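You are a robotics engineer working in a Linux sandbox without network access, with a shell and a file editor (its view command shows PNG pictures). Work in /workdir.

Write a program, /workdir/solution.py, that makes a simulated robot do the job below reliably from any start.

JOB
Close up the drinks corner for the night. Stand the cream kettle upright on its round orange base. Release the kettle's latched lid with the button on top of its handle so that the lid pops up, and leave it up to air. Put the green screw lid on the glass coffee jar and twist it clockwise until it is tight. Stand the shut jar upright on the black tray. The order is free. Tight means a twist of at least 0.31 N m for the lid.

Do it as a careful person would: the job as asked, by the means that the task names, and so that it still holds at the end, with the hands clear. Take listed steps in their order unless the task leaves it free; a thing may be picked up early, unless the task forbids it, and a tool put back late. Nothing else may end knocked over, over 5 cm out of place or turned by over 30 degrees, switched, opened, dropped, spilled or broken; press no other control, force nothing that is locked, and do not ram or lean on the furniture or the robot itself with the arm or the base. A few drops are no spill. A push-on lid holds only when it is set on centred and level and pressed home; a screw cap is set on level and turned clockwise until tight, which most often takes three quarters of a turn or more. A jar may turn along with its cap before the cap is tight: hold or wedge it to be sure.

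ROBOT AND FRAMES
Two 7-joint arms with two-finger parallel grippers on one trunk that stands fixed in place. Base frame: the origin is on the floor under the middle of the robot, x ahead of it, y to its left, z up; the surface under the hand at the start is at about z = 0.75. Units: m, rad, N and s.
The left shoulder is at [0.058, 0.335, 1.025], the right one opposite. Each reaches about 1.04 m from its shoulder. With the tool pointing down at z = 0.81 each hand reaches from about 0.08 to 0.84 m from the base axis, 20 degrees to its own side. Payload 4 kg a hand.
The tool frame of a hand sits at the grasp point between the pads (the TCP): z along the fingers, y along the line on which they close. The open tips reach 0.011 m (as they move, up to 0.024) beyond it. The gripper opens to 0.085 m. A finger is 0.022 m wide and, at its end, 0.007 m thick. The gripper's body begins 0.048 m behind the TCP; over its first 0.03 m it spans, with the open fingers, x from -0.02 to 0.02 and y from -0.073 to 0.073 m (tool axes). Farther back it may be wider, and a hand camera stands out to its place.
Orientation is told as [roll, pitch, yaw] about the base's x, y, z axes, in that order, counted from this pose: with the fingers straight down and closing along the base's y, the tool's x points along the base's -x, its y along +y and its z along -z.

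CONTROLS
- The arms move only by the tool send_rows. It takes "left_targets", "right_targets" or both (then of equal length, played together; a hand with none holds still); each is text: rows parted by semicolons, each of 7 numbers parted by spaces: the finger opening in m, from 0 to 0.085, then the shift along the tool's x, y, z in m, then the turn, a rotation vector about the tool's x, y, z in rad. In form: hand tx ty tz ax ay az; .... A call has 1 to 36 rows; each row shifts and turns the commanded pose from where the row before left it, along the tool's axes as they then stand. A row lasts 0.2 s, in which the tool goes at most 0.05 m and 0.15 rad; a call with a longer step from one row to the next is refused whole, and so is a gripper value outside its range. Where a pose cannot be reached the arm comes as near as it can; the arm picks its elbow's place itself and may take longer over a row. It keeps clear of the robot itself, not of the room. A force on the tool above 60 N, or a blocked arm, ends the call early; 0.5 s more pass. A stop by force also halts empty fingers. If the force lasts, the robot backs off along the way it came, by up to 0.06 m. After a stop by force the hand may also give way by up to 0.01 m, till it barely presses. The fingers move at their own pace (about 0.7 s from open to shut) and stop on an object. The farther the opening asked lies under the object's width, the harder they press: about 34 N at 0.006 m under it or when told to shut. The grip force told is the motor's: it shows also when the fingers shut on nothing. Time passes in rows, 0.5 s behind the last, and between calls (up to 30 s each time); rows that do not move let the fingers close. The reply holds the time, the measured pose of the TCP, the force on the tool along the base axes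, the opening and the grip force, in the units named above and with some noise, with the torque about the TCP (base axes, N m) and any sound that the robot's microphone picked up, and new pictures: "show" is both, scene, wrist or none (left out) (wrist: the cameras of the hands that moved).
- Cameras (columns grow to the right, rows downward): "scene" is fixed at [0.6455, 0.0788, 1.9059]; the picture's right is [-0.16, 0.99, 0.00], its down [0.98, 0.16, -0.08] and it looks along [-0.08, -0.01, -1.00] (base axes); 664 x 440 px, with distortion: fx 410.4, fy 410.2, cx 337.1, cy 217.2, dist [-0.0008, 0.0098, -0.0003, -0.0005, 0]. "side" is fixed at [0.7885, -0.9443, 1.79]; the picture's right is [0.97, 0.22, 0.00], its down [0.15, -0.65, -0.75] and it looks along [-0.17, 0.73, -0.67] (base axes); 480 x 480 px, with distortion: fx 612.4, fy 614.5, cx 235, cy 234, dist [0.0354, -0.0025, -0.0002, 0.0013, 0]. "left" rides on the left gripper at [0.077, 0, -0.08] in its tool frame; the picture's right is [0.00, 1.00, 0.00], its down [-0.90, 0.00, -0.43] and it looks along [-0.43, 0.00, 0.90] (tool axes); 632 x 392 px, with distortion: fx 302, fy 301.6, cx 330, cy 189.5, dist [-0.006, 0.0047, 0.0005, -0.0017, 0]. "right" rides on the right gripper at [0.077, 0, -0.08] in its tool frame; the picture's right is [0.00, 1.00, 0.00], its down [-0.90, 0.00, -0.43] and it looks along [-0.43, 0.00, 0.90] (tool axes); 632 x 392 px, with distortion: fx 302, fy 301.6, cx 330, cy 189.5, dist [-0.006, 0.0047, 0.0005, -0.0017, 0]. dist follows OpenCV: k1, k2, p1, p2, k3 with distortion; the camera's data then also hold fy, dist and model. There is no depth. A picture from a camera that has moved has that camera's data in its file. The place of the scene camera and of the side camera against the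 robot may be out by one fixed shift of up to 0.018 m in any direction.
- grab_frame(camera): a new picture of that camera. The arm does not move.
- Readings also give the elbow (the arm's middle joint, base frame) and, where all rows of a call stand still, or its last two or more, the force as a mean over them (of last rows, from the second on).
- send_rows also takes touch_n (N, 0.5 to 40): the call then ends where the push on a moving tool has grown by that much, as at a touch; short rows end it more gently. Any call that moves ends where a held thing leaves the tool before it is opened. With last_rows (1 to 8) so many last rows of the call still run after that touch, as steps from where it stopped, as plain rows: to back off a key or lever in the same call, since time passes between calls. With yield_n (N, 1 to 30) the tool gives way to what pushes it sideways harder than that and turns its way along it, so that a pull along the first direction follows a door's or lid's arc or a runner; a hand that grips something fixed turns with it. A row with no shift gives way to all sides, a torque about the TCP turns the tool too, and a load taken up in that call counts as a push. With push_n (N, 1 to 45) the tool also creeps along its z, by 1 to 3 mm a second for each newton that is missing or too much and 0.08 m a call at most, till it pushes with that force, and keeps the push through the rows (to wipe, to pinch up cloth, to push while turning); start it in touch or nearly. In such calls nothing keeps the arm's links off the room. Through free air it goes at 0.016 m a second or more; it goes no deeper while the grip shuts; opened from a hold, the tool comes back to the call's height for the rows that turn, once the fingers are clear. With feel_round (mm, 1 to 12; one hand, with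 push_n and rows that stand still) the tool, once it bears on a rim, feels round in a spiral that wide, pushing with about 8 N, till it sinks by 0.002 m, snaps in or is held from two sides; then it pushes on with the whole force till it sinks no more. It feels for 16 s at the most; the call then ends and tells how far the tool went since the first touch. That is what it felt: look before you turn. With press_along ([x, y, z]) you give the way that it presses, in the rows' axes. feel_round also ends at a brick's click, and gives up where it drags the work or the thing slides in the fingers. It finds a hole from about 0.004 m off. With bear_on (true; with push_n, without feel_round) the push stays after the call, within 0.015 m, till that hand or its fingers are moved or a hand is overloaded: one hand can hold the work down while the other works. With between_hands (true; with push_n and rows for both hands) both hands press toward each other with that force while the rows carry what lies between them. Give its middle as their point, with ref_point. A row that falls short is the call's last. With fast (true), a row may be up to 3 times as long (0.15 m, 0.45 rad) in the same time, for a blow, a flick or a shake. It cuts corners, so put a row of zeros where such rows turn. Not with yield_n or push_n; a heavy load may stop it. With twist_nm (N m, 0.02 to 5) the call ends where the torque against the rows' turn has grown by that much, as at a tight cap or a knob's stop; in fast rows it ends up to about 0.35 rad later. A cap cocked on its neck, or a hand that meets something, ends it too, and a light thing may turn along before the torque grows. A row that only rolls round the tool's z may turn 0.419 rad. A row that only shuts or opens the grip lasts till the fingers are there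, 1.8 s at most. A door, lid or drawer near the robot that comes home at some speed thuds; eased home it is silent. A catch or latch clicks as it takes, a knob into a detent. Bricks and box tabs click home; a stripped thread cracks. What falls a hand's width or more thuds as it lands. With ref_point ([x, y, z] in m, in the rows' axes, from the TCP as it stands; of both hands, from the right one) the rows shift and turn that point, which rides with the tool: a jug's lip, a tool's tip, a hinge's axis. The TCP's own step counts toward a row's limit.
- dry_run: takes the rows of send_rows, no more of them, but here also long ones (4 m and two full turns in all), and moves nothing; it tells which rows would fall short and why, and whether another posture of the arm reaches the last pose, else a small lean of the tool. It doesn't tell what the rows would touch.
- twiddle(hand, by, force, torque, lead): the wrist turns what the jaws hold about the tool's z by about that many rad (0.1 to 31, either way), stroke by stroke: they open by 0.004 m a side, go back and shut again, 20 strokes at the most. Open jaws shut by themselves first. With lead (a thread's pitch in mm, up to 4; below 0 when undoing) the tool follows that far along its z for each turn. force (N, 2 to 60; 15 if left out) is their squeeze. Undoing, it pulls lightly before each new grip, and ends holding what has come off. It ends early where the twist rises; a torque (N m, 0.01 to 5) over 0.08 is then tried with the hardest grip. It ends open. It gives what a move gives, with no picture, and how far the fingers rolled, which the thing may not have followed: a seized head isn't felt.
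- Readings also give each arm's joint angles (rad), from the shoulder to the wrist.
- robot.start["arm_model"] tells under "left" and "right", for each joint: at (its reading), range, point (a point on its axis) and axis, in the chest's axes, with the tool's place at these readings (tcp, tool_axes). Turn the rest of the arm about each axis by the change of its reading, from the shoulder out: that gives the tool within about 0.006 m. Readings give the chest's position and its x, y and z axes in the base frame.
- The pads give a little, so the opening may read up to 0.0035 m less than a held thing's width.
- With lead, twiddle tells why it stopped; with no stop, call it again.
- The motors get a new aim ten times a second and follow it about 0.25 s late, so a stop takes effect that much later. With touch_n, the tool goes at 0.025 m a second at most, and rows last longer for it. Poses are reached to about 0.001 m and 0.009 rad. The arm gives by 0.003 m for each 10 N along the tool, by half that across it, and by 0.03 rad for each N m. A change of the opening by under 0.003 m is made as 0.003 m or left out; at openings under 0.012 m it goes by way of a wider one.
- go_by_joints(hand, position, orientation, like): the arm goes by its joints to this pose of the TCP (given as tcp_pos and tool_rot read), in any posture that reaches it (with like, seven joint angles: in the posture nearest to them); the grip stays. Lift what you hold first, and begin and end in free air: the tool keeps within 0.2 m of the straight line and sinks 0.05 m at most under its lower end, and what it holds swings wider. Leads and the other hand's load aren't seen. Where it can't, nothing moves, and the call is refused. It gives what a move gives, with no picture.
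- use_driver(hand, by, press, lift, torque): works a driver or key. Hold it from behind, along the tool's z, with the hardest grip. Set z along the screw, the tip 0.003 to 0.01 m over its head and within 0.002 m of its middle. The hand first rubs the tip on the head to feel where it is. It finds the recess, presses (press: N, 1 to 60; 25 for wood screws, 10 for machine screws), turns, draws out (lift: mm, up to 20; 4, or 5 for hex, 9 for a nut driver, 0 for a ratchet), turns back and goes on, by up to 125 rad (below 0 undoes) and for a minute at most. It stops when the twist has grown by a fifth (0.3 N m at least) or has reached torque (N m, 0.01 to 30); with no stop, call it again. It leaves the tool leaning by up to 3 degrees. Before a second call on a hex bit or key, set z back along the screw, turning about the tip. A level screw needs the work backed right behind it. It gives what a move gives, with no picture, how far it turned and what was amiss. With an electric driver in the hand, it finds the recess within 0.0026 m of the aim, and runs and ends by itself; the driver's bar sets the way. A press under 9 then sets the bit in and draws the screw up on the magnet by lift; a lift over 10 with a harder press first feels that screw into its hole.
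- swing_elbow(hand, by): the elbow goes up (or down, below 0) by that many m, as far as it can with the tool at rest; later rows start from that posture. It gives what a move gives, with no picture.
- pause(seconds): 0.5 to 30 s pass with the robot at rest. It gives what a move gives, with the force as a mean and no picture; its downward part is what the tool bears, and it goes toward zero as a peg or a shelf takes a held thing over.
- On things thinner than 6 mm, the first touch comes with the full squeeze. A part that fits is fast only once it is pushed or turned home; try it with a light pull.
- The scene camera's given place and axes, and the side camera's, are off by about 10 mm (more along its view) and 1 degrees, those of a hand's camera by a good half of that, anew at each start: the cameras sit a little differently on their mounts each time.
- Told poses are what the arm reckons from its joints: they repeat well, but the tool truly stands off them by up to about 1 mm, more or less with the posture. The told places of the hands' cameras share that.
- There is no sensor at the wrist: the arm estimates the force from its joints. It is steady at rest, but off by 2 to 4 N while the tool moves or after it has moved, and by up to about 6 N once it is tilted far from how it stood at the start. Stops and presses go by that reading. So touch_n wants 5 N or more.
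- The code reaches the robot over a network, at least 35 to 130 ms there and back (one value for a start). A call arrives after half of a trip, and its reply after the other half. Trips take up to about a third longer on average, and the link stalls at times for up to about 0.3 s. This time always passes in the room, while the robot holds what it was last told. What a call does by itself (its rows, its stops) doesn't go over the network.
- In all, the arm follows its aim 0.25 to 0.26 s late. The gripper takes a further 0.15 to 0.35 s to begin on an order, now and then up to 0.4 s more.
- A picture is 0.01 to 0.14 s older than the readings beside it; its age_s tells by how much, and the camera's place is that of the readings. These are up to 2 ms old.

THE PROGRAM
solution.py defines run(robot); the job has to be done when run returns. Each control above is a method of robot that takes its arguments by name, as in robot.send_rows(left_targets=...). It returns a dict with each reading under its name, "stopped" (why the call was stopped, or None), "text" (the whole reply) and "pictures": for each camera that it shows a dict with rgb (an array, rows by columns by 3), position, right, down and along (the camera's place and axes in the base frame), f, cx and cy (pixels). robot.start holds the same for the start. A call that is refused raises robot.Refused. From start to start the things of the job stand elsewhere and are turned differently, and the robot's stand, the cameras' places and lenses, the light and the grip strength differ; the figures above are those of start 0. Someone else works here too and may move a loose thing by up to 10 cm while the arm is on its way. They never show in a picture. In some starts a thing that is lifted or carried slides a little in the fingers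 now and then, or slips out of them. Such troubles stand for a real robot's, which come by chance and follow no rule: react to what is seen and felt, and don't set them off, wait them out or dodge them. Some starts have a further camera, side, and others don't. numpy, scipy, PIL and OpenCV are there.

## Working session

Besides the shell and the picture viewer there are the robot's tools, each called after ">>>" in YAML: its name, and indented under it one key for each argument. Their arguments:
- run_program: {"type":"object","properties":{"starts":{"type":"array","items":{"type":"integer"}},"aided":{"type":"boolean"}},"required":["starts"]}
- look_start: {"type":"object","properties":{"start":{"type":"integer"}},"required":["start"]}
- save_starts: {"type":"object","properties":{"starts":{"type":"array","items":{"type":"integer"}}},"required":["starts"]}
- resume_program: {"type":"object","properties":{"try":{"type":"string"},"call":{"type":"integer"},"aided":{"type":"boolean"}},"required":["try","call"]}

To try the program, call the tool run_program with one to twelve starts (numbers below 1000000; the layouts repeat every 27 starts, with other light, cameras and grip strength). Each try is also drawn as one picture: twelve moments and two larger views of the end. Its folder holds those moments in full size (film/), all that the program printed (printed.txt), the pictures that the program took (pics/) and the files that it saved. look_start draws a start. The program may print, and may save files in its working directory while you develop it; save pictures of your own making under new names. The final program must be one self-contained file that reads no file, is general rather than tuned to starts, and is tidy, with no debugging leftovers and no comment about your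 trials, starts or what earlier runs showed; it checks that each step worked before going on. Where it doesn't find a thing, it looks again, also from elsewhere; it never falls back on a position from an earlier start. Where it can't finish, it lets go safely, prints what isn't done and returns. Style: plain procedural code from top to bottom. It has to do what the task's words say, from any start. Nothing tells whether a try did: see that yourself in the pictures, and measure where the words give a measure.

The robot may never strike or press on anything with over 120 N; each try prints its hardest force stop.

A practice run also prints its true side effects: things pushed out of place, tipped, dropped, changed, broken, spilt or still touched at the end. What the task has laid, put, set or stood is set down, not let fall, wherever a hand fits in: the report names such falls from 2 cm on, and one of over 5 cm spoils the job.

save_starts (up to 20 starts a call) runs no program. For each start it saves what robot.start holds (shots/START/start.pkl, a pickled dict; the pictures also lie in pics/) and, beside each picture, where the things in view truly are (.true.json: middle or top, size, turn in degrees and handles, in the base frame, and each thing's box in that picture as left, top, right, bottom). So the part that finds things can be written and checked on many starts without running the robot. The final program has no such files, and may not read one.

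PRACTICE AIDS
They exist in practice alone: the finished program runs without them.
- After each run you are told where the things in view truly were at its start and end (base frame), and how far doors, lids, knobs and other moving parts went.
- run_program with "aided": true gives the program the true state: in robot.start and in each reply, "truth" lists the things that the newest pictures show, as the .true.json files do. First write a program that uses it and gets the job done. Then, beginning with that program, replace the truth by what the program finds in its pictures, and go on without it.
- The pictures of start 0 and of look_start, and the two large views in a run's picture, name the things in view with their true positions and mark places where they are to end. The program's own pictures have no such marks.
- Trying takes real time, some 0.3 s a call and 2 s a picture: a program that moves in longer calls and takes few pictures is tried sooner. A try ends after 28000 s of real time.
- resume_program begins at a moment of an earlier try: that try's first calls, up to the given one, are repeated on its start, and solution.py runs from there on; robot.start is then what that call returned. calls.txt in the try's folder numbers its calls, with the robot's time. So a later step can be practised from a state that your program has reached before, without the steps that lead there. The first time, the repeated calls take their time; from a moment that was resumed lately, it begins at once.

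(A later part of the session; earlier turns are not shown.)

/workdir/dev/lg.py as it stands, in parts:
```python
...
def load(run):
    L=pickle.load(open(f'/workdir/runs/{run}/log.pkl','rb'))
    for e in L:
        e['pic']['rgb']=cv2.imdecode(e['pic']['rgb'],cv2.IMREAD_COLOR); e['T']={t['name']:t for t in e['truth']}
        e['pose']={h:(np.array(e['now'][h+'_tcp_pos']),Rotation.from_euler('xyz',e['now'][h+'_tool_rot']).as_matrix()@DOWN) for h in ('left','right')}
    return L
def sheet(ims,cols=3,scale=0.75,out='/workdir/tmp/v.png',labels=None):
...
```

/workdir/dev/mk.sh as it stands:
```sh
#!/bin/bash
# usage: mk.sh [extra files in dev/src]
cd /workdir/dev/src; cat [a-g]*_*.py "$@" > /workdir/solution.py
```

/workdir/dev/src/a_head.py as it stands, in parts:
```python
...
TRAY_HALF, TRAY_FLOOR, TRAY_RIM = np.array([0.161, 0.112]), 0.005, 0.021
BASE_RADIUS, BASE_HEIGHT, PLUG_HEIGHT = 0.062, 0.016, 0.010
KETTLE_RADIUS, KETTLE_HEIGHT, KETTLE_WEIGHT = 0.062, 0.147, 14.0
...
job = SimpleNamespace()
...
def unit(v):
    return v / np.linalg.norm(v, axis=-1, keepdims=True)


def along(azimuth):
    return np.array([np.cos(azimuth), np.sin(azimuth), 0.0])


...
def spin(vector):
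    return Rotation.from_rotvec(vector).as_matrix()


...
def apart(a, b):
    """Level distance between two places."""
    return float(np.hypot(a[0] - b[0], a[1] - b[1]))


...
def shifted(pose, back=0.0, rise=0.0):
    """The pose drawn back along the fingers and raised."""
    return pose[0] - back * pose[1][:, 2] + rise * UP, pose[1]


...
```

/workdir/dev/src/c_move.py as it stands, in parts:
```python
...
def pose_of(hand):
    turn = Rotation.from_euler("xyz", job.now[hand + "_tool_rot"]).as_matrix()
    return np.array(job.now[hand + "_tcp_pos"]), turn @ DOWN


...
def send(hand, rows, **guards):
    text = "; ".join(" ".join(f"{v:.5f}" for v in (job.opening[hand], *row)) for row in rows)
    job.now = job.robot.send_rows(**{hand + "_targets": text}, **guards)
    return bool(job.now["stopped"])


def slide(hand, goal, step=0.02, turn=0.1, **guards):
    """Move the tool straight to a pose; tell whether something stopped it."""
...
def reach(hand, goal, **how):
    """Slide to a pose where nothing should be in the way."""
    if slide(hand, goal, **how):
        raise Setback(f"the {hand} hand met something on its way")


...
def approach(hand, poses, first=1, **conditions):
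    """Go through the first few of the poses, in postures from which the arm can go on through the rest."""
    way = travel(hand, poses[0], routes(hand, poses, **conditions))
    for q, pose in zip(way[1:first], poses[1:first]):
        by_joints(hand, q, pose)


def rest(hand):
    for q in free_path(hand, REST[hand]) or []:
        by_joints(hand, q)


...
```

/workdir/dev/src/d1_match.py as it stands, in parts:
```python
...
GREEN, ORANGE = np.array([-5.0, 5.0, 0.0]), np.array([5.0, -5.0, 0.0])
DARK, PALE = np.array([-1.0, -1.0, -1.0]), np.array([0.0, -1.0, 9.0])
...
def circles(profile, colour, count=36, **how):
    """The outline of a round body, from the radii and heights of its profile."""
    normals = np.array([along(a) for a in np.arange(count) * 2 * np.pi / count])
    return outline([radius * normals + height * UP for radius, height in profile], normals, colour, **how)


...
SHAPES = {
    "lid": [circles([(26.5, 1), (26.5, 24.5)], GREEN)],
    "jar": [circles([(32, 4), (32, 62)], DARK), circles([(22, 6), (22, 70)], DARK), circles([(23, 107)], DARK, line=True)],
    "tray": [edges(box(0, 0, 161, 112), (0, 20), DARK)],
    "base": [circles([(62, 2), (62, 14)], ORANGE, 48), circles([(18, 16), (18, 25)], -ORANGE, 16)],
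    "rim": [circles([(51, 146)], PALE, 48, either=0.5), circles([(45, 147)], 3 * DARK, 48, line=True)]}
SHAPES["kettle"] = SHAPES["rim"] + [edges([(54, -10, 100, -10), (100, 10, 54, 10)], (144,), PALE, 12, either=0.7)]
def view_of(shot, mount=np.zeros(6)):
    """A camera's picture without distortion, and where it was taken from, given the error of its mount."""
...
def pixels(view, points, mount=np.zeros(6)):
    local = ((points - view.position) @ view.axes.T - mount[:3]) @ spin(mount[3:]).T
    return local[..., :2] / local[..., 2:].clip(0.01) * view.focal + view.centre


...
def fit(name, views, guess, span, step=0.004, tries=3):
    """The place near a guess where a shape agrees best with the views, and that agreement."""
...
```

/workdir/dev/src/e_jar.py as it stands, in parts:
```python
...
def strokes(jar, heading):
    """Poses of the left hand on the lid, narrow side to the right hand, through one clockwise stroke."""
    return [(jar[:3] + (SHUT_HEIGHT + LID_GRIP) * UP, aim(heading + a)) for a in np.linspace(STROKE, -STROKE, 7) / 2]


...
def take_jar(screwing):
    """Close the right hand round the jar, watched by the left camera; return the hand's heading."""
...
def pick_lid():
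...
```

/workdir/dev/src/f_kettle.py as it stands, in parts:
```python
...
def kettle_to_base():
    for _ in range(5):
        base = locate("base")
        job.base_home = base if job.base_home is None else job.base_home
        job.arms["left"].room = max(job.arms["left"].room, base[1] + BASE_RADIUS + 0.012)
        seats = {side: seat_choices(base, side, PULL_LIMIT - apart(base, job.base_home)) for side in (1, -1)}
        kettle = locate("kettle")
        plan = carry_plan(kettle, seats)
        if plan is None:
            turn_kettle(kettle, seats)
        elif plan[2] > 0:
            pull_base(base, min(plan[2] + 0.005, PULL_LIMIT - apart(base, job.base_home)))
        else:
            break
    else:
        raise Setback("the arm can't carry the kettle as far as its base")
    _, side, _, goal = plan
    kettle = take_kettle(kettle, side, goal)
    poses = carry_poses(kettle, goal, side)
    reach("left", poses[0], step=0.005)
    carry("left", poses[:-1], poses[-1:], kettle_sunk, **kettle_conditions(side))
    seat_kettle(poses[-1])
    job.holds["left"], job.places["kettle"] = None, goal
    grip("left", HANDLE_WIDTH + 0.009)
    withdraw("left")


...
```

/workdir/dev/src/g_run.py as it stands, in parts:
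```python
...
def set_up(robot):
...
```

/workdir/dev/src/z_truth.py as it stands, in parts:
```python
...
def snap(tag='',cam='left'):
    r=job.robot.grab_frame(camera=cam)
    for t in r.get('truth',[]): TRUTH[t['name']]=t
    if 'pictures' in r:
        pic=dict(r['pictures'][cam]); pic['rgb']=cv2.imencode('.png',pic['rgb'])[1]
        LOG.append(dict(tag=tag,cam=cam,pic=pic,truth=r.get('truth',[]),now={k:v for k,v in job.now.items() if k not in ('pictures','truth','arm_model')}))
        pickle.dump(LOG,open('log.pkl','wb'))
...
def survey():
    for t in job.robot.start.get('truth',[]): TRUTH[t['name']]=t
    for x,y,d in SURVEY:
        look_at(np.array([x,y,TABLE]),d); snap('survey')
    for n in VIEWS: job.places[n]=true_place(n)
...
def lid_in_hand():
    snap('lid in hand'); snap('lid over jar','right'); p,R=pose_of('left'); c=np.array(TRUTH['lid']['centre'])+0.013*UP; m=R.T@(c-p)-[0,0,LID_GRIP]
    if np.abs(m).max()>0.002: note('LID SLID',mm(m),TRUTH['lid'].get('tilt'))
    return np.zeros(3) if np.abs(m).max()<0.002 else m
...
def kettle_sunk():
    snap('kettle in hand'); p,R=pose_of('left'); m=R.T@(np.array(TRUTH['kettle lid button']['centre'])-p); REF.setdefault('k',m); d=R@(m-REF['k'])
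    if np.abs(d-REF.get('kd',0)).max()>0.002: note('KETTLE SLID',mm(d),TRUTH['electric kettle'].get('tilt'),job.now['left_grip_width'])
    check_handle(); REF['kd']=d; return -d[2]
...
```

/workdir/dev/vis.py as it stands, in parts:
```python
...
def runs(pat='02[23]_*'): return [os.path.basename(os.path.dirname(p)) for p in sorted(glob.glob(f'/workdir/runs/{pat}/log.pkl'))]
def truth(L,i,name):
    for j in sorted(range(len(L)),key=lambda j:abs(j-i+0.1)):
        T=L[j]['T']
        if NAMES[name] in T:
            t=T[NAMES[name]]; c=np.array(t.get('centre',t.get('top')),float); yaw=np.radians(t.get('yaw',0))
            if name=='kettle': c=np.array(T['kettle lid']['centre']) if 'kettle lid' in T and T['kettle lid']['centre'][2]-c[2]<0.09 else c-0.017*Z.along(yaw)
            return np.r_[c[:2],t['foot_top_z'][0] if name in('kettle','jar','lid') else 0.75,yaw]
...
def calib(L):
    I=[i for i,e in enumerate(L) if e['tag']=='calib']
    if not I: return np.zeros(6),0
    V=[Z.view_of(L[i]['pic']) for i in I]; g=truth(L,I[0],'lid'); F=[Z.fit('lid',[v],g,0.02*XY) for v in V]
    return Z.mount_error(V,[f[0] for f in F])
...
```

View /workdir/tmp/v.png

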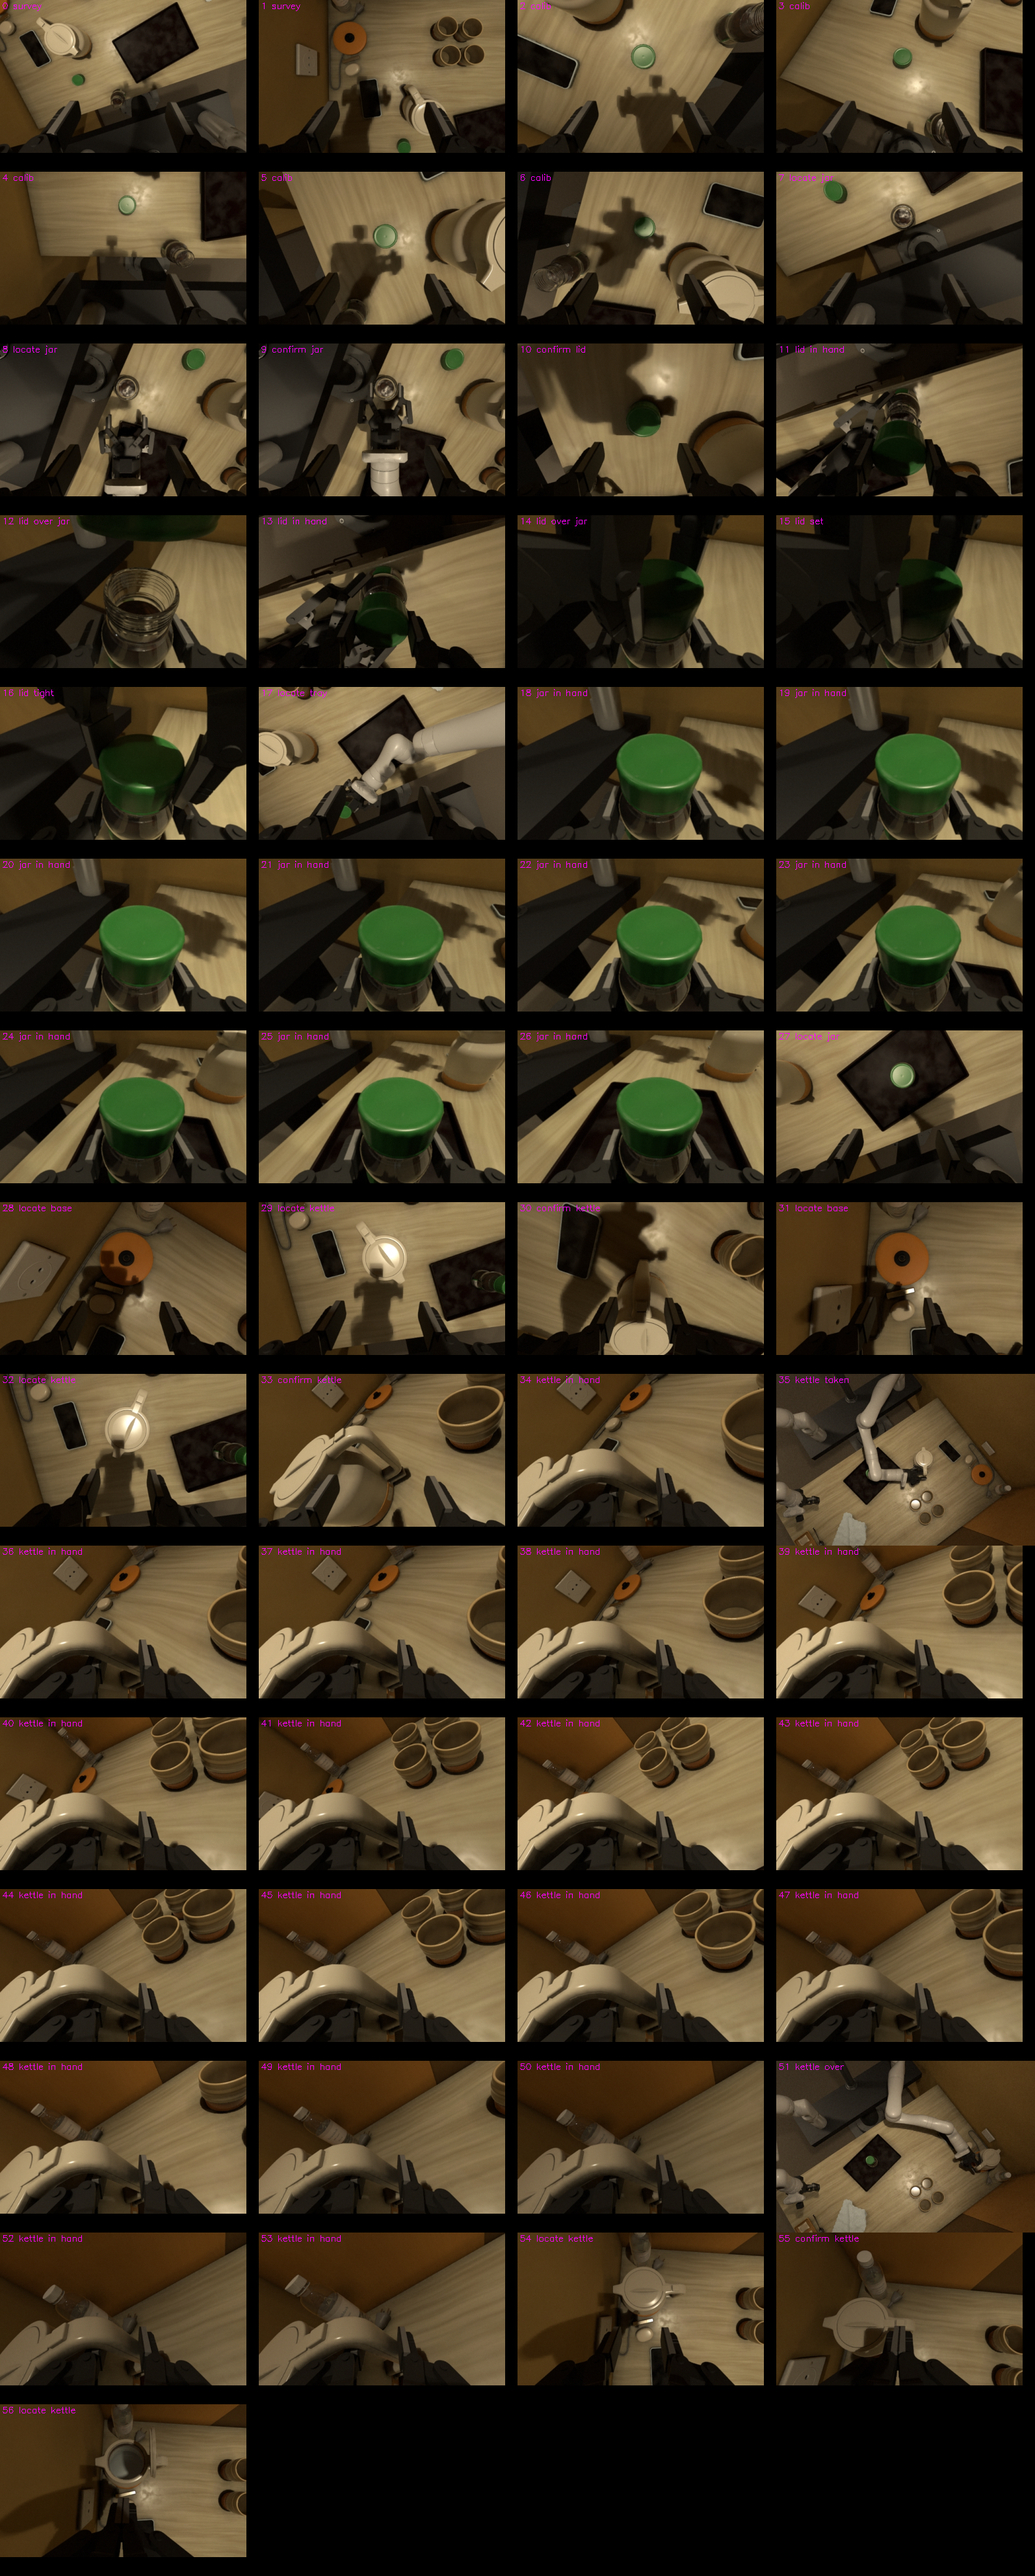

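```bash
cd /workdir; python3 - <<'E'
import re
s=open('dev/src/d1_match.py').read()
s=s.replace('circles([(26.5, 1), (26.5, 24.5)], GREEN)','circles([(26, 1), (26, 24)], GREEN)').replace('circles([(32, 4), (32, 62)], DARK), circles([(22, 6), (22, 70)], DARK), circles([(23, 107)], DARK, line=True)','circles([(31, 4), (31, 62)], DARK), circles([(20.3, 70)], DARK), circles([(23, 107)], DARK, line=True)')
s=s.replace('circles([(62, 2), (62, 14)], ORANGE, 48), circles([(18, 16), (18, 25)], -ORANGE, 16)','circles([(69, 2), (69, 14)], ORANGE, 48), circles([(19, 16), (19, 25)], -ORANGE, 16)').replace('circles([(51, 146)], PALE','circles([(52.3, 144)], PALE').replace('(45, 147)','(45, 145)')
open('dev/src/d1_match.py','w').write(s)
s=open('dev/src/a_head.py').read().replace('PLUG_HEIGHT = 0.062, 0.016','PLUG_HEIGHT = 0.069, 0.016'); open('dev/src/a_head.py','w').write(s)
s=open('dev/src/f_kettle.py').read().replace('BASE_RADIUS + 0.012','BASE_RADIUS + 0.005'); open('dev/src/f_kettle.py','w').write(s)
E
dev/mk.sh z_truth.py
cat > tmp/sift.py <<'E'
import sys; sys.path.insert(0,'/workdir/dev')
from vis import *
from itertools import combinations
def feats(v):
    g=np.log(v.rgb.sum(2)+30); g=g-cv2.GaussianBlur(g,(0,0),12); g=np.uint8((128+250*g).clip(0,255))
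    mask=np.zeros(g.shape,np.uint8); mask[4:235,4:-4]=1
    k,d=cv2.SIFT_create(1500,contrastThreshold=0.02).detectAndCompute(g,mask)
    return np.c_[(np.array([p.pt for p in k])-0.25-v.centre)/v.focal,np.ones(len(k))],d
def sift_mount(V,verbose=False):
    F=[feats(v) for v in V]; I=[];J=[];A=[];B=[]
    for i,j in combinations(range(len(V)),2):
        if np.linalg.norm(V[i].position-V[j].position)<0.04: continue
        for m,n in cv2.BFMatcher().knnMatch(F[i][1],F[j][1],2):
            if m.distance<0.8*n.distance: I.append(i);J.append(j);A.append(F[i][0][m.queryIdx]);B.append(F[j][0][m.trainIdx])
    I,J,A,B=map(np.array,(I,J,A,B)); P=np.array([v.position for v in V]); X=np.array([v.axes for v in V])
    def miss(m):
        pos=P+m[:3]@X; ax=Z.spin(m[3:])@X
        a=Z.unit(np.einsum('ni,nij->nj',A,ax[I])); b=Z.unit(np.einsum('ni,nij->nj',B,ax[J])); t=pos[J]-pos[I]
        return 302*(np.cross(a,b)*t).sum(1)/np.hypot(np.linalg.norm(np.cross(a,t),axis=1),np.linalg.norm(np.cross(b,t),axis=1))
    m=np.zeros(6)
    for s in (3,1,0.4):
        def res(m):
            e=miss(m)/s; return np.r_[e/np.sqrt(1+e*e),0.5*m/[0.003,0.003,0.005,0.006,0.006,0.006]]
        m=Z.least_squares(res,m,x_scale=0.001).x
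    e=np.abs(miss(m))
    return m,(len(e),(e<1).sum(),(e<0.4).sum())
def errs(L,m):
    out=[]
    for i,e in enumerate(L):
        w=e['tag'].split()
        if w[0]=='calib': w=['k','lid']
        if w[0] in('locate','confirm','k') and e['cam']=='left':
            n=w[1]; g=truth(L,i,n); v=Z.view_of(e['pic'],m)
            if n=='jar' and (g[2]>0.752 or w[0]=='confirm'): continue
            if n=='kettle' and (i==len(L)-1 or w[0]=='confirm') or n=='tray': continue
            p,s=Z.fit('rim' if n=='kettle' else n,[v],g+[0.003,-0.002,0,0],[0.012,0.012,0,0],tries=1); d=p-g
            out.append((w[0][0]+n[0].upper(),d[0]*1000,d[1]*1000))
    return out
if __name__=='__main__':
  tot={0:[],1:[]}
  for r in runs():
    L=load(r); t=time.time(); V=[Z.view_of(e['pic']) for e in L if e['tag'] in('survey','calib')]
    if len(V)<4: continue
    m,n=sift_mount(V); m0,_=calib(L); print(r,m[:3]*1000,m[3:]*1000,n,'%.1fs'%(time.time()-t),'| lid',m0*1000)
    for k,mm in enumerate((m0,m)):
        o=errs(L,mm); tot[k]+=o
        if k: print('    ',' '.join('%s %.1f,%.1f'%x for x in o))
  for k in tot: print(k,{n:np.round(np.percentile([np.hypot(x,y) for t,x,y in tot[k] if t==n],[50,90,100]),1) for n in set(t for t,_,_ in tot[k])})
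E
python3 tmp/sift.py
```

```text
022_start12 [-0.8  0.2 -0.2] [-2.2  5.8  2.4] (695, np.int64(73), np.int64(42)) 1.2s | lid [-4.3 -1.1 -0.3  1.5 -0.8 -3.8]
     kL -1.8,0.3 kL 0.8,0.0 kL 0.2,0.8 kL 1.8,0.2 kL 1.5,1.0 lL -0.5,-0.5 cL 2.2,-0.5 lJ 1.0,-1.7 lJ -0.8,-0.3
022_start2 [ 5.1 -0.3 -0.1] [ 0.8  0.4 18.3] (626, np.int64(70), np.int64(49)) 1.2s | lid [ 4.6 -2.1  0.   2.4 -1.7  6. ]
     kL 0.0,0.5 kL -1.0,-0.3 kL -0.5,0.3 kL -0.5,-2.3 kL 0.5,-2.8 lL -0.5,-0.8 cL 0.0,-1.3 lJ 0.0,-0.5 lJ -1.0,-2.0 lB -0.5,-0.5 lK -4.2,6.8 cB -1.5,0.5 lB 0.2,-0.8 lK -0.5,1.5 lK 0.2,1.3
022_start3 [ 1.  -1.9 11. ] [1.4 0.7 7. ] (787, np.int64(80), np.int64(51)) 0.9s | lid [ 1.9 -3.7  8.5  9.1  3.9  4. ]
     kL 0.0,-0.5 kL -0.5,-0.5 kL -0.3,0.0 kL -0.5,-0.5 kL -0.5,-0.8 lL 0.2,-0.5 cL -0.3,0.3 lJ -0.8,-1.0 lJ -2.0,-0.5 lB 0.2,-0.5 lK 0.5,-0.5 lB -0.2,-0.3 lK 0.2,0.0
023_start11 [ 0.3  1.3 -0.6] [ 1.3 -7.8  4.5] (465, np.int64(46), np.int64(33)) 1.2s | lid [ 2.2  0.9 -0.5 -0.7 -1.7  0.6]
     kL -0.7,0.2 kL -1.7,0.0 kL -1.8,-0.8 kL -0.3,-1.8 lJ 1.0,1.0 lJ -1.5,-1.0 cL -2.0,-2.5 lB 1.8,-1.0 lK -0.8,0.5 lB -1.0,-0.5 lK 0.0,0.5 lK -0.8,-1.0
023_start14 [ 4.1 -2.1 -3.1] [ 3.7 -8.2 -1.9] (606, np.int64(70), np.int64(48)) 1.2s | lid [ 4.  -0.2 -5.5 -0.8 -8.5 -2.6]
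     kL 0.2,0.2 kL 0.5,0.8 kL -0.5,0.8 kL 0.5,1.3 kL 0.3,0.2 lJ 0.0,2.0 cL 1.0,3.0 lJ 0.2,1.7 lB -1.2,0.5 lK 0.2,3.3
023_start24 [-3.3 -2.5 -0.2] [ -8.9  -5.2 -16.2] (625, np.int64(70), np.int64(42)) 1.4s | lid [ 0.9 -4.5  0.1 -0.5 -3.1 -0. ]
     kL 3.2,1.0 kL 1.0,3.3 kL 2.0,1.3 kL -2.7,1.3 kL -1.8,-0.8 lJ 1.5,2.3 lJ -0.3,0.8 cL -2.2,0.5 lB 0.5,1.0 lK 1.2,2.3 lB 0.5,1.3 lK 1.2,2.0 cB 0.5,4.3 lB 0.5,1.8 lK 1.5,2.0 lK 1.2,3.3
023_start26 [-1.9 -0.1 -0. ] [ 1.4  8.  -2. ] (747, np.int64(95), np.int64(60)) 1.2s | lid [-3.4 -1.2 -1.7  4.7  1.  -0.2]
     kL 0.0,1.3 kL 0.2,1.5 kL -0.2,1.5 kL -0.3,0.5 kL 0.0,0.0 lJ 0.5,2.3
023_start4 [ 2.4 -1.6  0.9] [ -9.9 -11.   15.2] (838, np.int64(101), np.int64(67)) 1.1s | lid [ 4.1 -2.8 -3.6 -5.3 -6.5  6.8]
     kL 1.5,2.3 kL 0.5,2.3 kL 0.3,1.3 kL 0.5,1.0 kL 0.7,0.0 lJ 1.5,1.7 lJ 1.5,-0.5 cL 0.2,1.3 lB -0.2,2.3 lK -6.8,7.8 lB 0.5,2.5 lK -0.8,3.8 lK 1.2,1.3
023_start5 [-1.3  1.8 -1. ] [ 4.8  5.  -4.8] (797, np.int64(97), np.int64(60)) 1.2s | lid [-1.3  2.8 -1.8  1.2  2.5  0.9]
     kL 0.5,-0.8 kL -0.3,-0.8 kL -0.5,-0.8 kL 0.0,-0.8 kL 0.0,-1.5 lJ -1.0,-1.5 lJ -1.5,-1.0 cL -0.2,0.0 lB -2.2,-2.7 lK 0.2,-0.5 lB 1.0,-1.2 lK 0.2,-0.5 lK 0.2,-1.0
023_start8 [ 2.7  0.9 -7.2] [ 3.4  1.4 -7.3] (603, np.int64(120), np.int64(70)) 1.2s | lid [ 2.2  2.3 -6.  -0.5 -2.3 -1.3]
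     kL 1.5,0.3 kL 1.7,1.0 kL 1.2,0.8 kL 1.0,1.5 kL 0.8,0.8 lJ 0.8,2.0 cL -0.2,2.0 lJ 0.2,2.0 lB -0.8,-0.5 lK 0.3,2.0 lB 2.5,1.3 lK 0.0,2.0
0 {'lK': array([1.5, 3. , 9.2]), 'lL': array([1. , 1.5, 1.7]), 'cL': array([1.6, 2. , 2. ]), 'kL': array([1. , 1.5, 2.2]), 'lB': array([1.7, 2.6, 3.5]), 'lJ': array([1.5, 2.1, 2.4]), 'cB': array([1.7, 2.7, 3. ])}
1 {'lK': array([ 1.8,  3.8, 10.3]), 'lL': array([0.7, 0.9, 0.9]), 'cL': array([2. , 3.2, 3.2]), 'kL': array([1.3, 2.4, 3.4]), 'lB': array([1.3, 2.7, 3.6]), 'lJ': array([1.8, 2.3, 2.7]), 'cB': array([2.9, 4. , 4.3])}
```

```bash
cd /workdir; cat > dev/src/z_exp.py <<'E'

def run(robot):
    set_up(robot); rest("right"); survey()
    heading=take_jar(True)
    if job.holds["left"]!="lid": pick_lid()
    jar=job.places["jar"]; start=strokes(jar,heading)[0]
    approach("left", [shifted(start, rise=0.06), shifted(start, rise=0.03), *strokes(jar, heading)], opening=0.065, past=["jar"])
    for d,a,feel in ((0,0,0),(2,0,0),(3,1.57,0),(3,3.14,0),(4,0,0),(5,1.57,0),(7,3.14,0),(5,0,1),(7,1.57,1),(0,0,1)):
        slid=lid_in_hand(); on=start[0]-start[1]@slid+d/1000*along(heading+a),start[1]
        reach("left",shifted(on,rise=0.033))
        slide("left",shifted(on,rise=-0.012),step=0.004,touch_n=7)
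        def rep():
            snap('try','right'); snap('try','left'); print(d,a,'h',mm(pose_of('left')[0]-start[0]),'lid-jar',mm(np.array(TRUTH['lid']['centre'])-TRUTH['coffee jar']['centre']),TRUTH['lid'].get('tilt'),TRUTH['coffee jar'].get('tilt'),np.round(job.now['left_wrist_force'],1))
        rep()
        if feel:
            t=job.now['clock']; send('left',np.zeros((3,6)),push_n=8,feel_round=8); job.aimed['left']=pose_of('left'); print(job.now['stopped'],round(job.now['clock']-t,1),job.now['text'][:260]); rep()
        reach('left',shifted(job.aimed['left'],rise=0.025))
E
dev/mk.sh z_truth.py z_exp.py
```

```text
(no output)
```

>>> run_program:
  starts: [5]
  aided: true

```text
start 5: the program ran to its end; ended at 174 s after 114 calls; force stops 0; side effects: coffee jar is still touched; coffee jar/cap is still touched; picture: runs/025_start5/film.png
truly, at the start (base frame, m): electric kettle middle [0.632, 0.135, 0.824], turned 25.0 degrees; kettle base top [0.912, 0.405, 0.766], turned -90.0 degrees; kettle lid middle [0.617, 0.128, 0.896], turned to 0.0 degrees (shut 0.0, open 80.0); coffee jar middle [0.347, 0.163, 0.804], turned -169.0 degrees; tea tray top [0.444, -0.178, 0.755], turned -57.0 degrees; desk light switch rocker middle [0.18, 0.484, 1.143], turned to 7.0 degrees (shut -7.0, open 7.0); lid middle [0.47, 0.2, 0.763], turned -90.0 degrees; kettle lid button middle [0.683, 0.158, 0.898], slid to -0.0 (shut 0.0, open 0.003); leather tray middle [0.444, -0.178, 0.761], turned -57.0 degrees
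truly, at the end (base frame, m): electric kettle middle [0.632, 0.135, 0.824], turned 25.0 degrees; kettle base top [0.912, 0.405, 0.766], turned -90.0 degrees; kettle lid middle [0.617, 0.128, 0.896], turned to 0.0 degrees (shut 0.0, open 80.0); coffee jar middle [0.347, 0.162, 0.804], turned -170.0 degrees; tea tray top [0.444, -0.178, 0.755], turned -57.0 degrees; lid middle [0.347, 0.162, 0.877], turned 9.0 degrees; kettle lid button middle [0.683, 0.158, 0.898], slid to -0.0 (shut 0.0, open 0.003); kettle switch middle [0.688, 0.161, 0.765], turned to -0.0 degrees (shut 0.0, open 14.0); leather tray middle [0.444, -0.178, 0.761], turned -57.0 degrees; mobile phone middle [0.663, 0.329, 0.755], turned -84.0 degrees; top desk drawer middle [0.509, -0.17, 0.613], slid to 0.0 (shut 0.0, open 0.36); desk light switch rocker middle [0.18, 0.484, 1.143], turned to 7.0 degrees (shut -7.0, open 7.0)
truly, parts that move: kettle lid turns from 0 (shut) to 80 (open) degrees: 0 at the start, 0 to 0 on the way, 0 at the end; desk light switch rocker turns from -7 (shut) to 7 (open) degrees: 7 at the start, 7 to 7 on the way, 7 at the end; kettle lid button slides from 0 (shut) to 3 (open) mm: -0 at the start, -0 to -0 on the way, -0 at the end; kettle switch turns from 0 (shut) to 14 (open) degrees: -0 at the start, -0 to -0 on the way, -0 at the end; earbud case lid turns from 0 (shut) to 100 (open) degrees: -0 at the start, -0 to -0 on the way, -0 at the end; top desk drawer slides from 0 (shut) to 360 (open) mm: 0 at the start, 0 to 0 on the way, 0 at the end
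REFUSED left [ 1.86  0.9   2.39  2.13 -0.72  1.61  0.91] [ 1.31  0.71  1.61  1.78 -0.48  1.41  0.56]
REFUSED left [ 1.89  0.99  2.33  2.05 -0.73  1.65  0.27] [ 1.31  0.71  1.61  1.78 -0.48  1.41  0.56]
0 0 h [0 0 3] lid-jar [ 0  0 49] 0 0 [-0.3 -1.4 -1.4]
2 0 h [ 0  2 22] lid-jar [ 0  2 67] 0 0 [ 0.3  0.2 -0.6]
3 1.57 h [-3 -1 21] lid-jar [-3 -1 67] 1 0 [-0.4 -0.6 -1.1]
3 3.14 h [ 1 -3 21] lid-jar [ 1 -3 67] 0 0 [ 1.5 -1.2 -0.2]
4 0 h [-2  4 22] lid-jar [-1  4 67] 0 0 [ 0.7 -0.6  1.1]
5 1.57 h [-4 -2 21] lid-jar [-4 -2 67] 0 0 [ 1.2 -1.9 -0.7]
7 3.14 h [ 2 -6 22] lid-jar [ 3 -6 67] 0 0 [0.8 0.2 2.3]
5 0 h [-2  4 21] lid-jar [-2  5 67] 0 0 [ 0.7 -0.3 -0.4]
None 17.3 clock: 143.2
left_tcp_pos: [0.3476, 0.1681, 0.8855]
left_tool_rot: [0.0, 0.0, -0.325]
left_wrist_force: [-2.8, 4.0, 7.9]
left_mean force: [-1.54, 0.06, 6.91]
left_moment: [-0.12, 0.31, -0.09]
left_grip_width: 0.052
left_grasp_force: 25.7
left_joint angles: [1.
5 0 h [ 1  5 21] lid-jar [-1  6 67] 0 1 [-2.8  4.   7.9]
7 1.57 h [-6 -4 22] lid-jar [-5 -3 67] 0 1 [ 1.3 -0.3  1.2]
stopped in row 3 (left hand): it sank and bears again, or is held from two sides; the commanded pose is now the measured one 14.5 clock: 161.6
left_tcp_pos: [0.3468, 0.1615, 0.8661]
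left_tool_rot: [0.0, 0.004, -0.325]
left_wrist_force: [0.3, -0.2, -0.4]
left_mean force: [0.11, 0.85, 6.45]
left_moment: [0.11, 0.0, 0.17]
left_grip_width: 0.052
left_grasp_force: 25.8
left_joint angles: [1.4
7 1.57 h [ 0 -2  2] lid-jar [ 0  0 48] 0 0 [ 0.3 -0.2 -0.4]
0 0 h [ 1  0 22] lid-jar [ 1  1 67] 0 0 [ 0.3 -0.6  0. ]
stopped in row 3 (left hand): it sank and bears again, or is held from two sides; the commanded pose is now the measured one 7.3 clock: 172.8
left_tcp_pos: [0.3469, 0.1612, 0.866]
left_tool_rot: [0.009, 0.002, -0.305]
left_wrist_force: [1.2, 0.2, -0.2]
left_mean force: [0.27, -0.29, 5.62]
left_moment: [0.07, 0.02, 0.04]
left_grip_width: 0.052
left_grasp_force: 25.5
left_joint angles: [1
0 0 h [ 0 -2  2] lid-jar [ 0  0 48] 1 1 [ 1.2  0.2 -0.2]
```

```bash
cd /workdir; cat > tmp/rect.py <<'E'
import sys; sys.path.insert(0,'/workdir/dev')
from vis import *
ims=[];lab=[]
for r in ('023_start4','023_start5','023_start24','023_start11','022_start2','023_start8'):
    L=load(r); m,_=calib(L)
    I=[i for i,e in enumerate(L) if e['tag']=='kettle in hand']
    for i in (I[0]-1,I[0]):
        g=truth(L,i,'kettle'); v=Z.view_of(L[i]['pic'],m); n=Z.along(g[3]+np.pi/2); s=np.sign((v.position-g[:3])@n)
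        rr,hh=np.meshgrid(np.arange(30,125,0.25),np.arange(165,0,-0.25)); 
        P=g[:3]+(rr[...,None]*Z.along(g[3])+hh[...,None]*Z.UP+s*11*n)/1000
        im=cv2.remap(v.rgb,np.float32(Z.pixels(v,P)),None,cv2.INTER_LINEAR); im=np.uint8(255*(im.clip(0,255)/255)**0.6)
        for x in range(40,125,20): cv2.line(im,((x-30)*4,0),((x-30)*4,8),(0,255,255)); cv2.putText(im,str(x),((x-30)*4-8,28),0,0.35,(0,255,255))
        for h in range(10,165,10): cv2.line(im,(0,(165-h)*4),(8,(165-h)*4),(0,255,255)); cv2.putText(im,str(h),(10,(165-h)*4+4),0,0.35,(0,255,255))
        for x in range(40,125,10):
            for h in range(10,165,10): cv2.circle(im,((x-30)*4,(165-h)*4),1,(0,255,255),-1)
        ims.append(im[:560]); lab.append(f'{r[4:]} {int(s)}')
sheet(ims[:8],4,1,labels=lab)
E
python3 tmp/rect.py
```

```text
Traceback (most recent call last):
  File "/workdir/tmp/rect.py", line 7, in <module>
    for i in (I[0]-1,I[0]):
              ~^^^
IndexError: list index out of range
```

View /workdir/tmp/v.png

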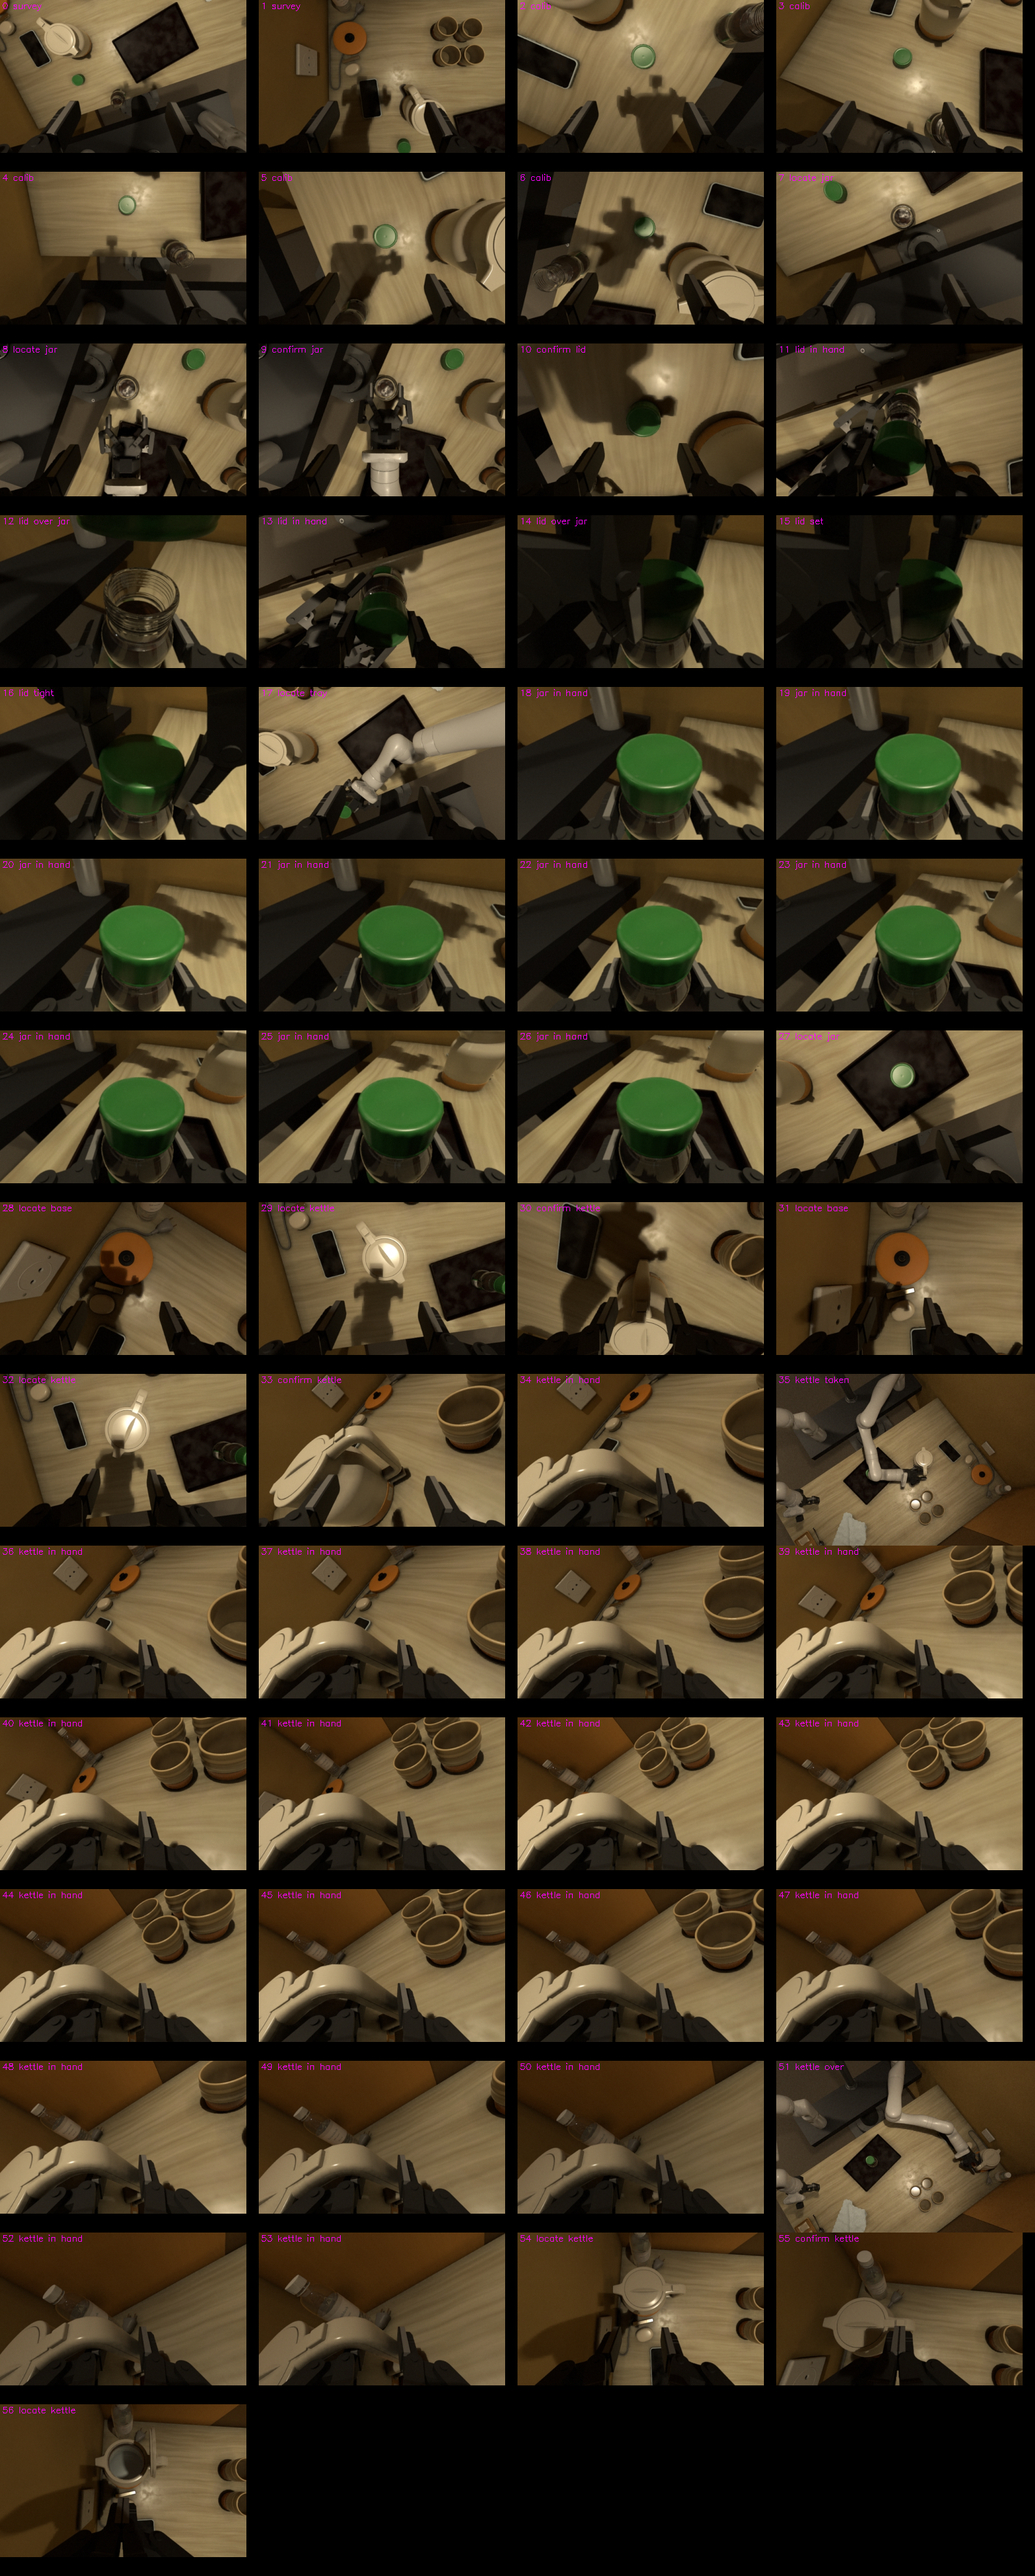

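```bash
cd /workdir; rm tmp/v.png; sed -i "s/'023_start4','023_start5','023_start24','023_start11','022_start2','023_start8'/'023_start4','023_start5','023_start24','023_start11'/" tmp/rect.py; python3 tmp/rect.py
```

```text
(no output)
```

View /workdir/tmp/v.png

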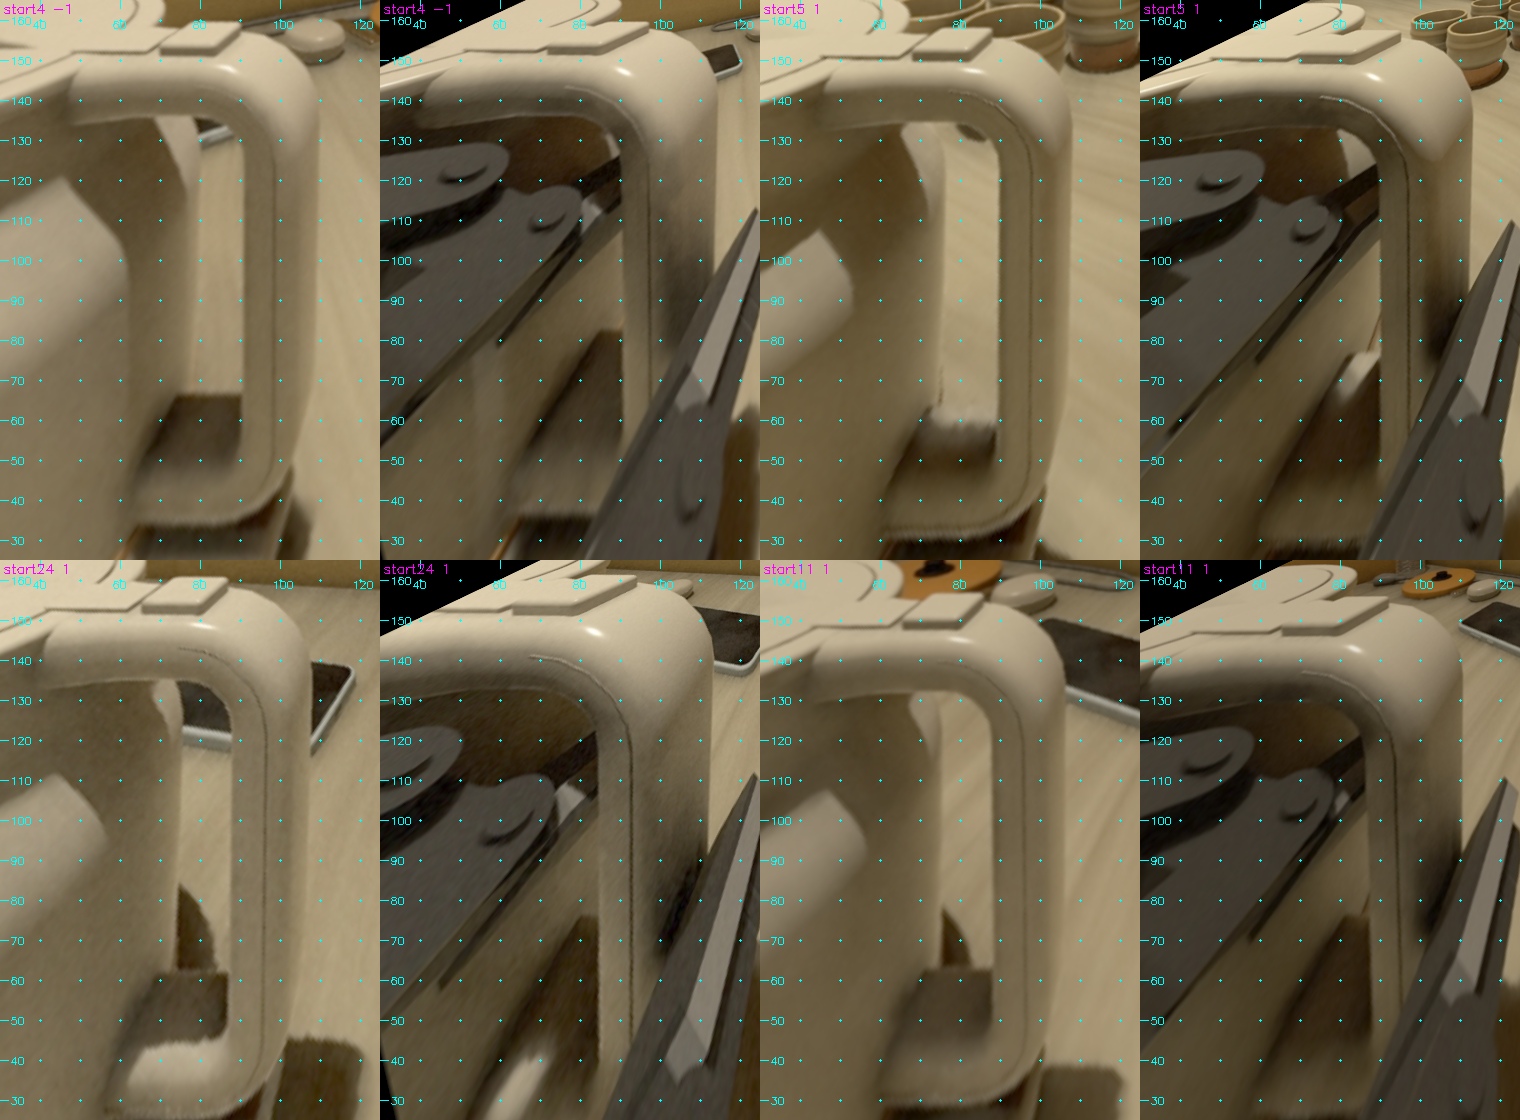

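```bash
cd /workdir; rm tmp/v.png; cat > tmp/rect2.py <<'E'
import sys; sys.path.insert(0,'/workdir/dev')
from vis import *
ims=[];lab=[];G=[]
for r in runs():
    L=load(r); m,_=calib(L)
    for i,e in enumerate(L[:-1]):
        if e['tag']!='locate kettle': continue
        g=truth(L,i,'kettle'); v=Z.view_of(e['pic'],m); p,s=Z.fit('rim',[v],g,[0.004,0.004,0,0],0.002,1)
        if Z.apart(p,g)<0.0035: g=p
        xx,yy=np.meshgrid(np.arange(-90,125,1/3),np.arange(70,-70,-1/3))
        P=g[:3]+(xx[...,None]*Z.along(g[3])+yy[...,None]*Z.along(g[3]+np.pi/2)+145*Z.UP)/1000
        im=cv2.remap(v.rgb,np.float32(Z.pixels(v,P)),None,cv2.INTER_CUBIC).clip(0,255)
        l=cv2.GaussianBlur(np.log(im.sum(2)+10),(0,0),1.5); gx,gy=cv2.Sobel(l,-1,1,0),cv2.Sobel(l,-1,0,1); mag=np.hypot(gx,gy); 
        G.append((mag/(mag+0.08),l-cv2.GaussianBlur(l,(0,0),9),np.log(im[...,2]+4)-np.log(im[...,1]+4)))
        ims.append(np.uint8(255*(im/255)**0.8))
A=[np.uint8(255*np.mean([g[0] for g in G],0)),np.uint8((128+1200*np.median([g[1] for g in G],0)).clip(0,255)),np.uint8((330+600*np.median([g[2] for g in G],0)).clip(0,255))]
for k,a in enumerate(A):
    a=np.dstack([a]*3).copy()
    for x in range(-80,125,10):
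        for y in range(-60,70,10): cv2.circle(a,((x+90)*3,(70-y)*3),2 if x%50==0 and y%50==0 else 1,(255,0,0),-1)
    A[k]=a
small=[cv2.resize(i,None,fx=1/3,fy=1/3,interpolation=cv2.INTER_AREA) for i in ims[:18]]
while len(small)<9: small.append(small[0]*0)
A.append(np.vstack([np.hstack(small[3*k:3*k+3]) for k in range(3)]))
print(len(G)); sheet(A,2,1)
E
python3 tmp/rect2.py
```

```text
21
```

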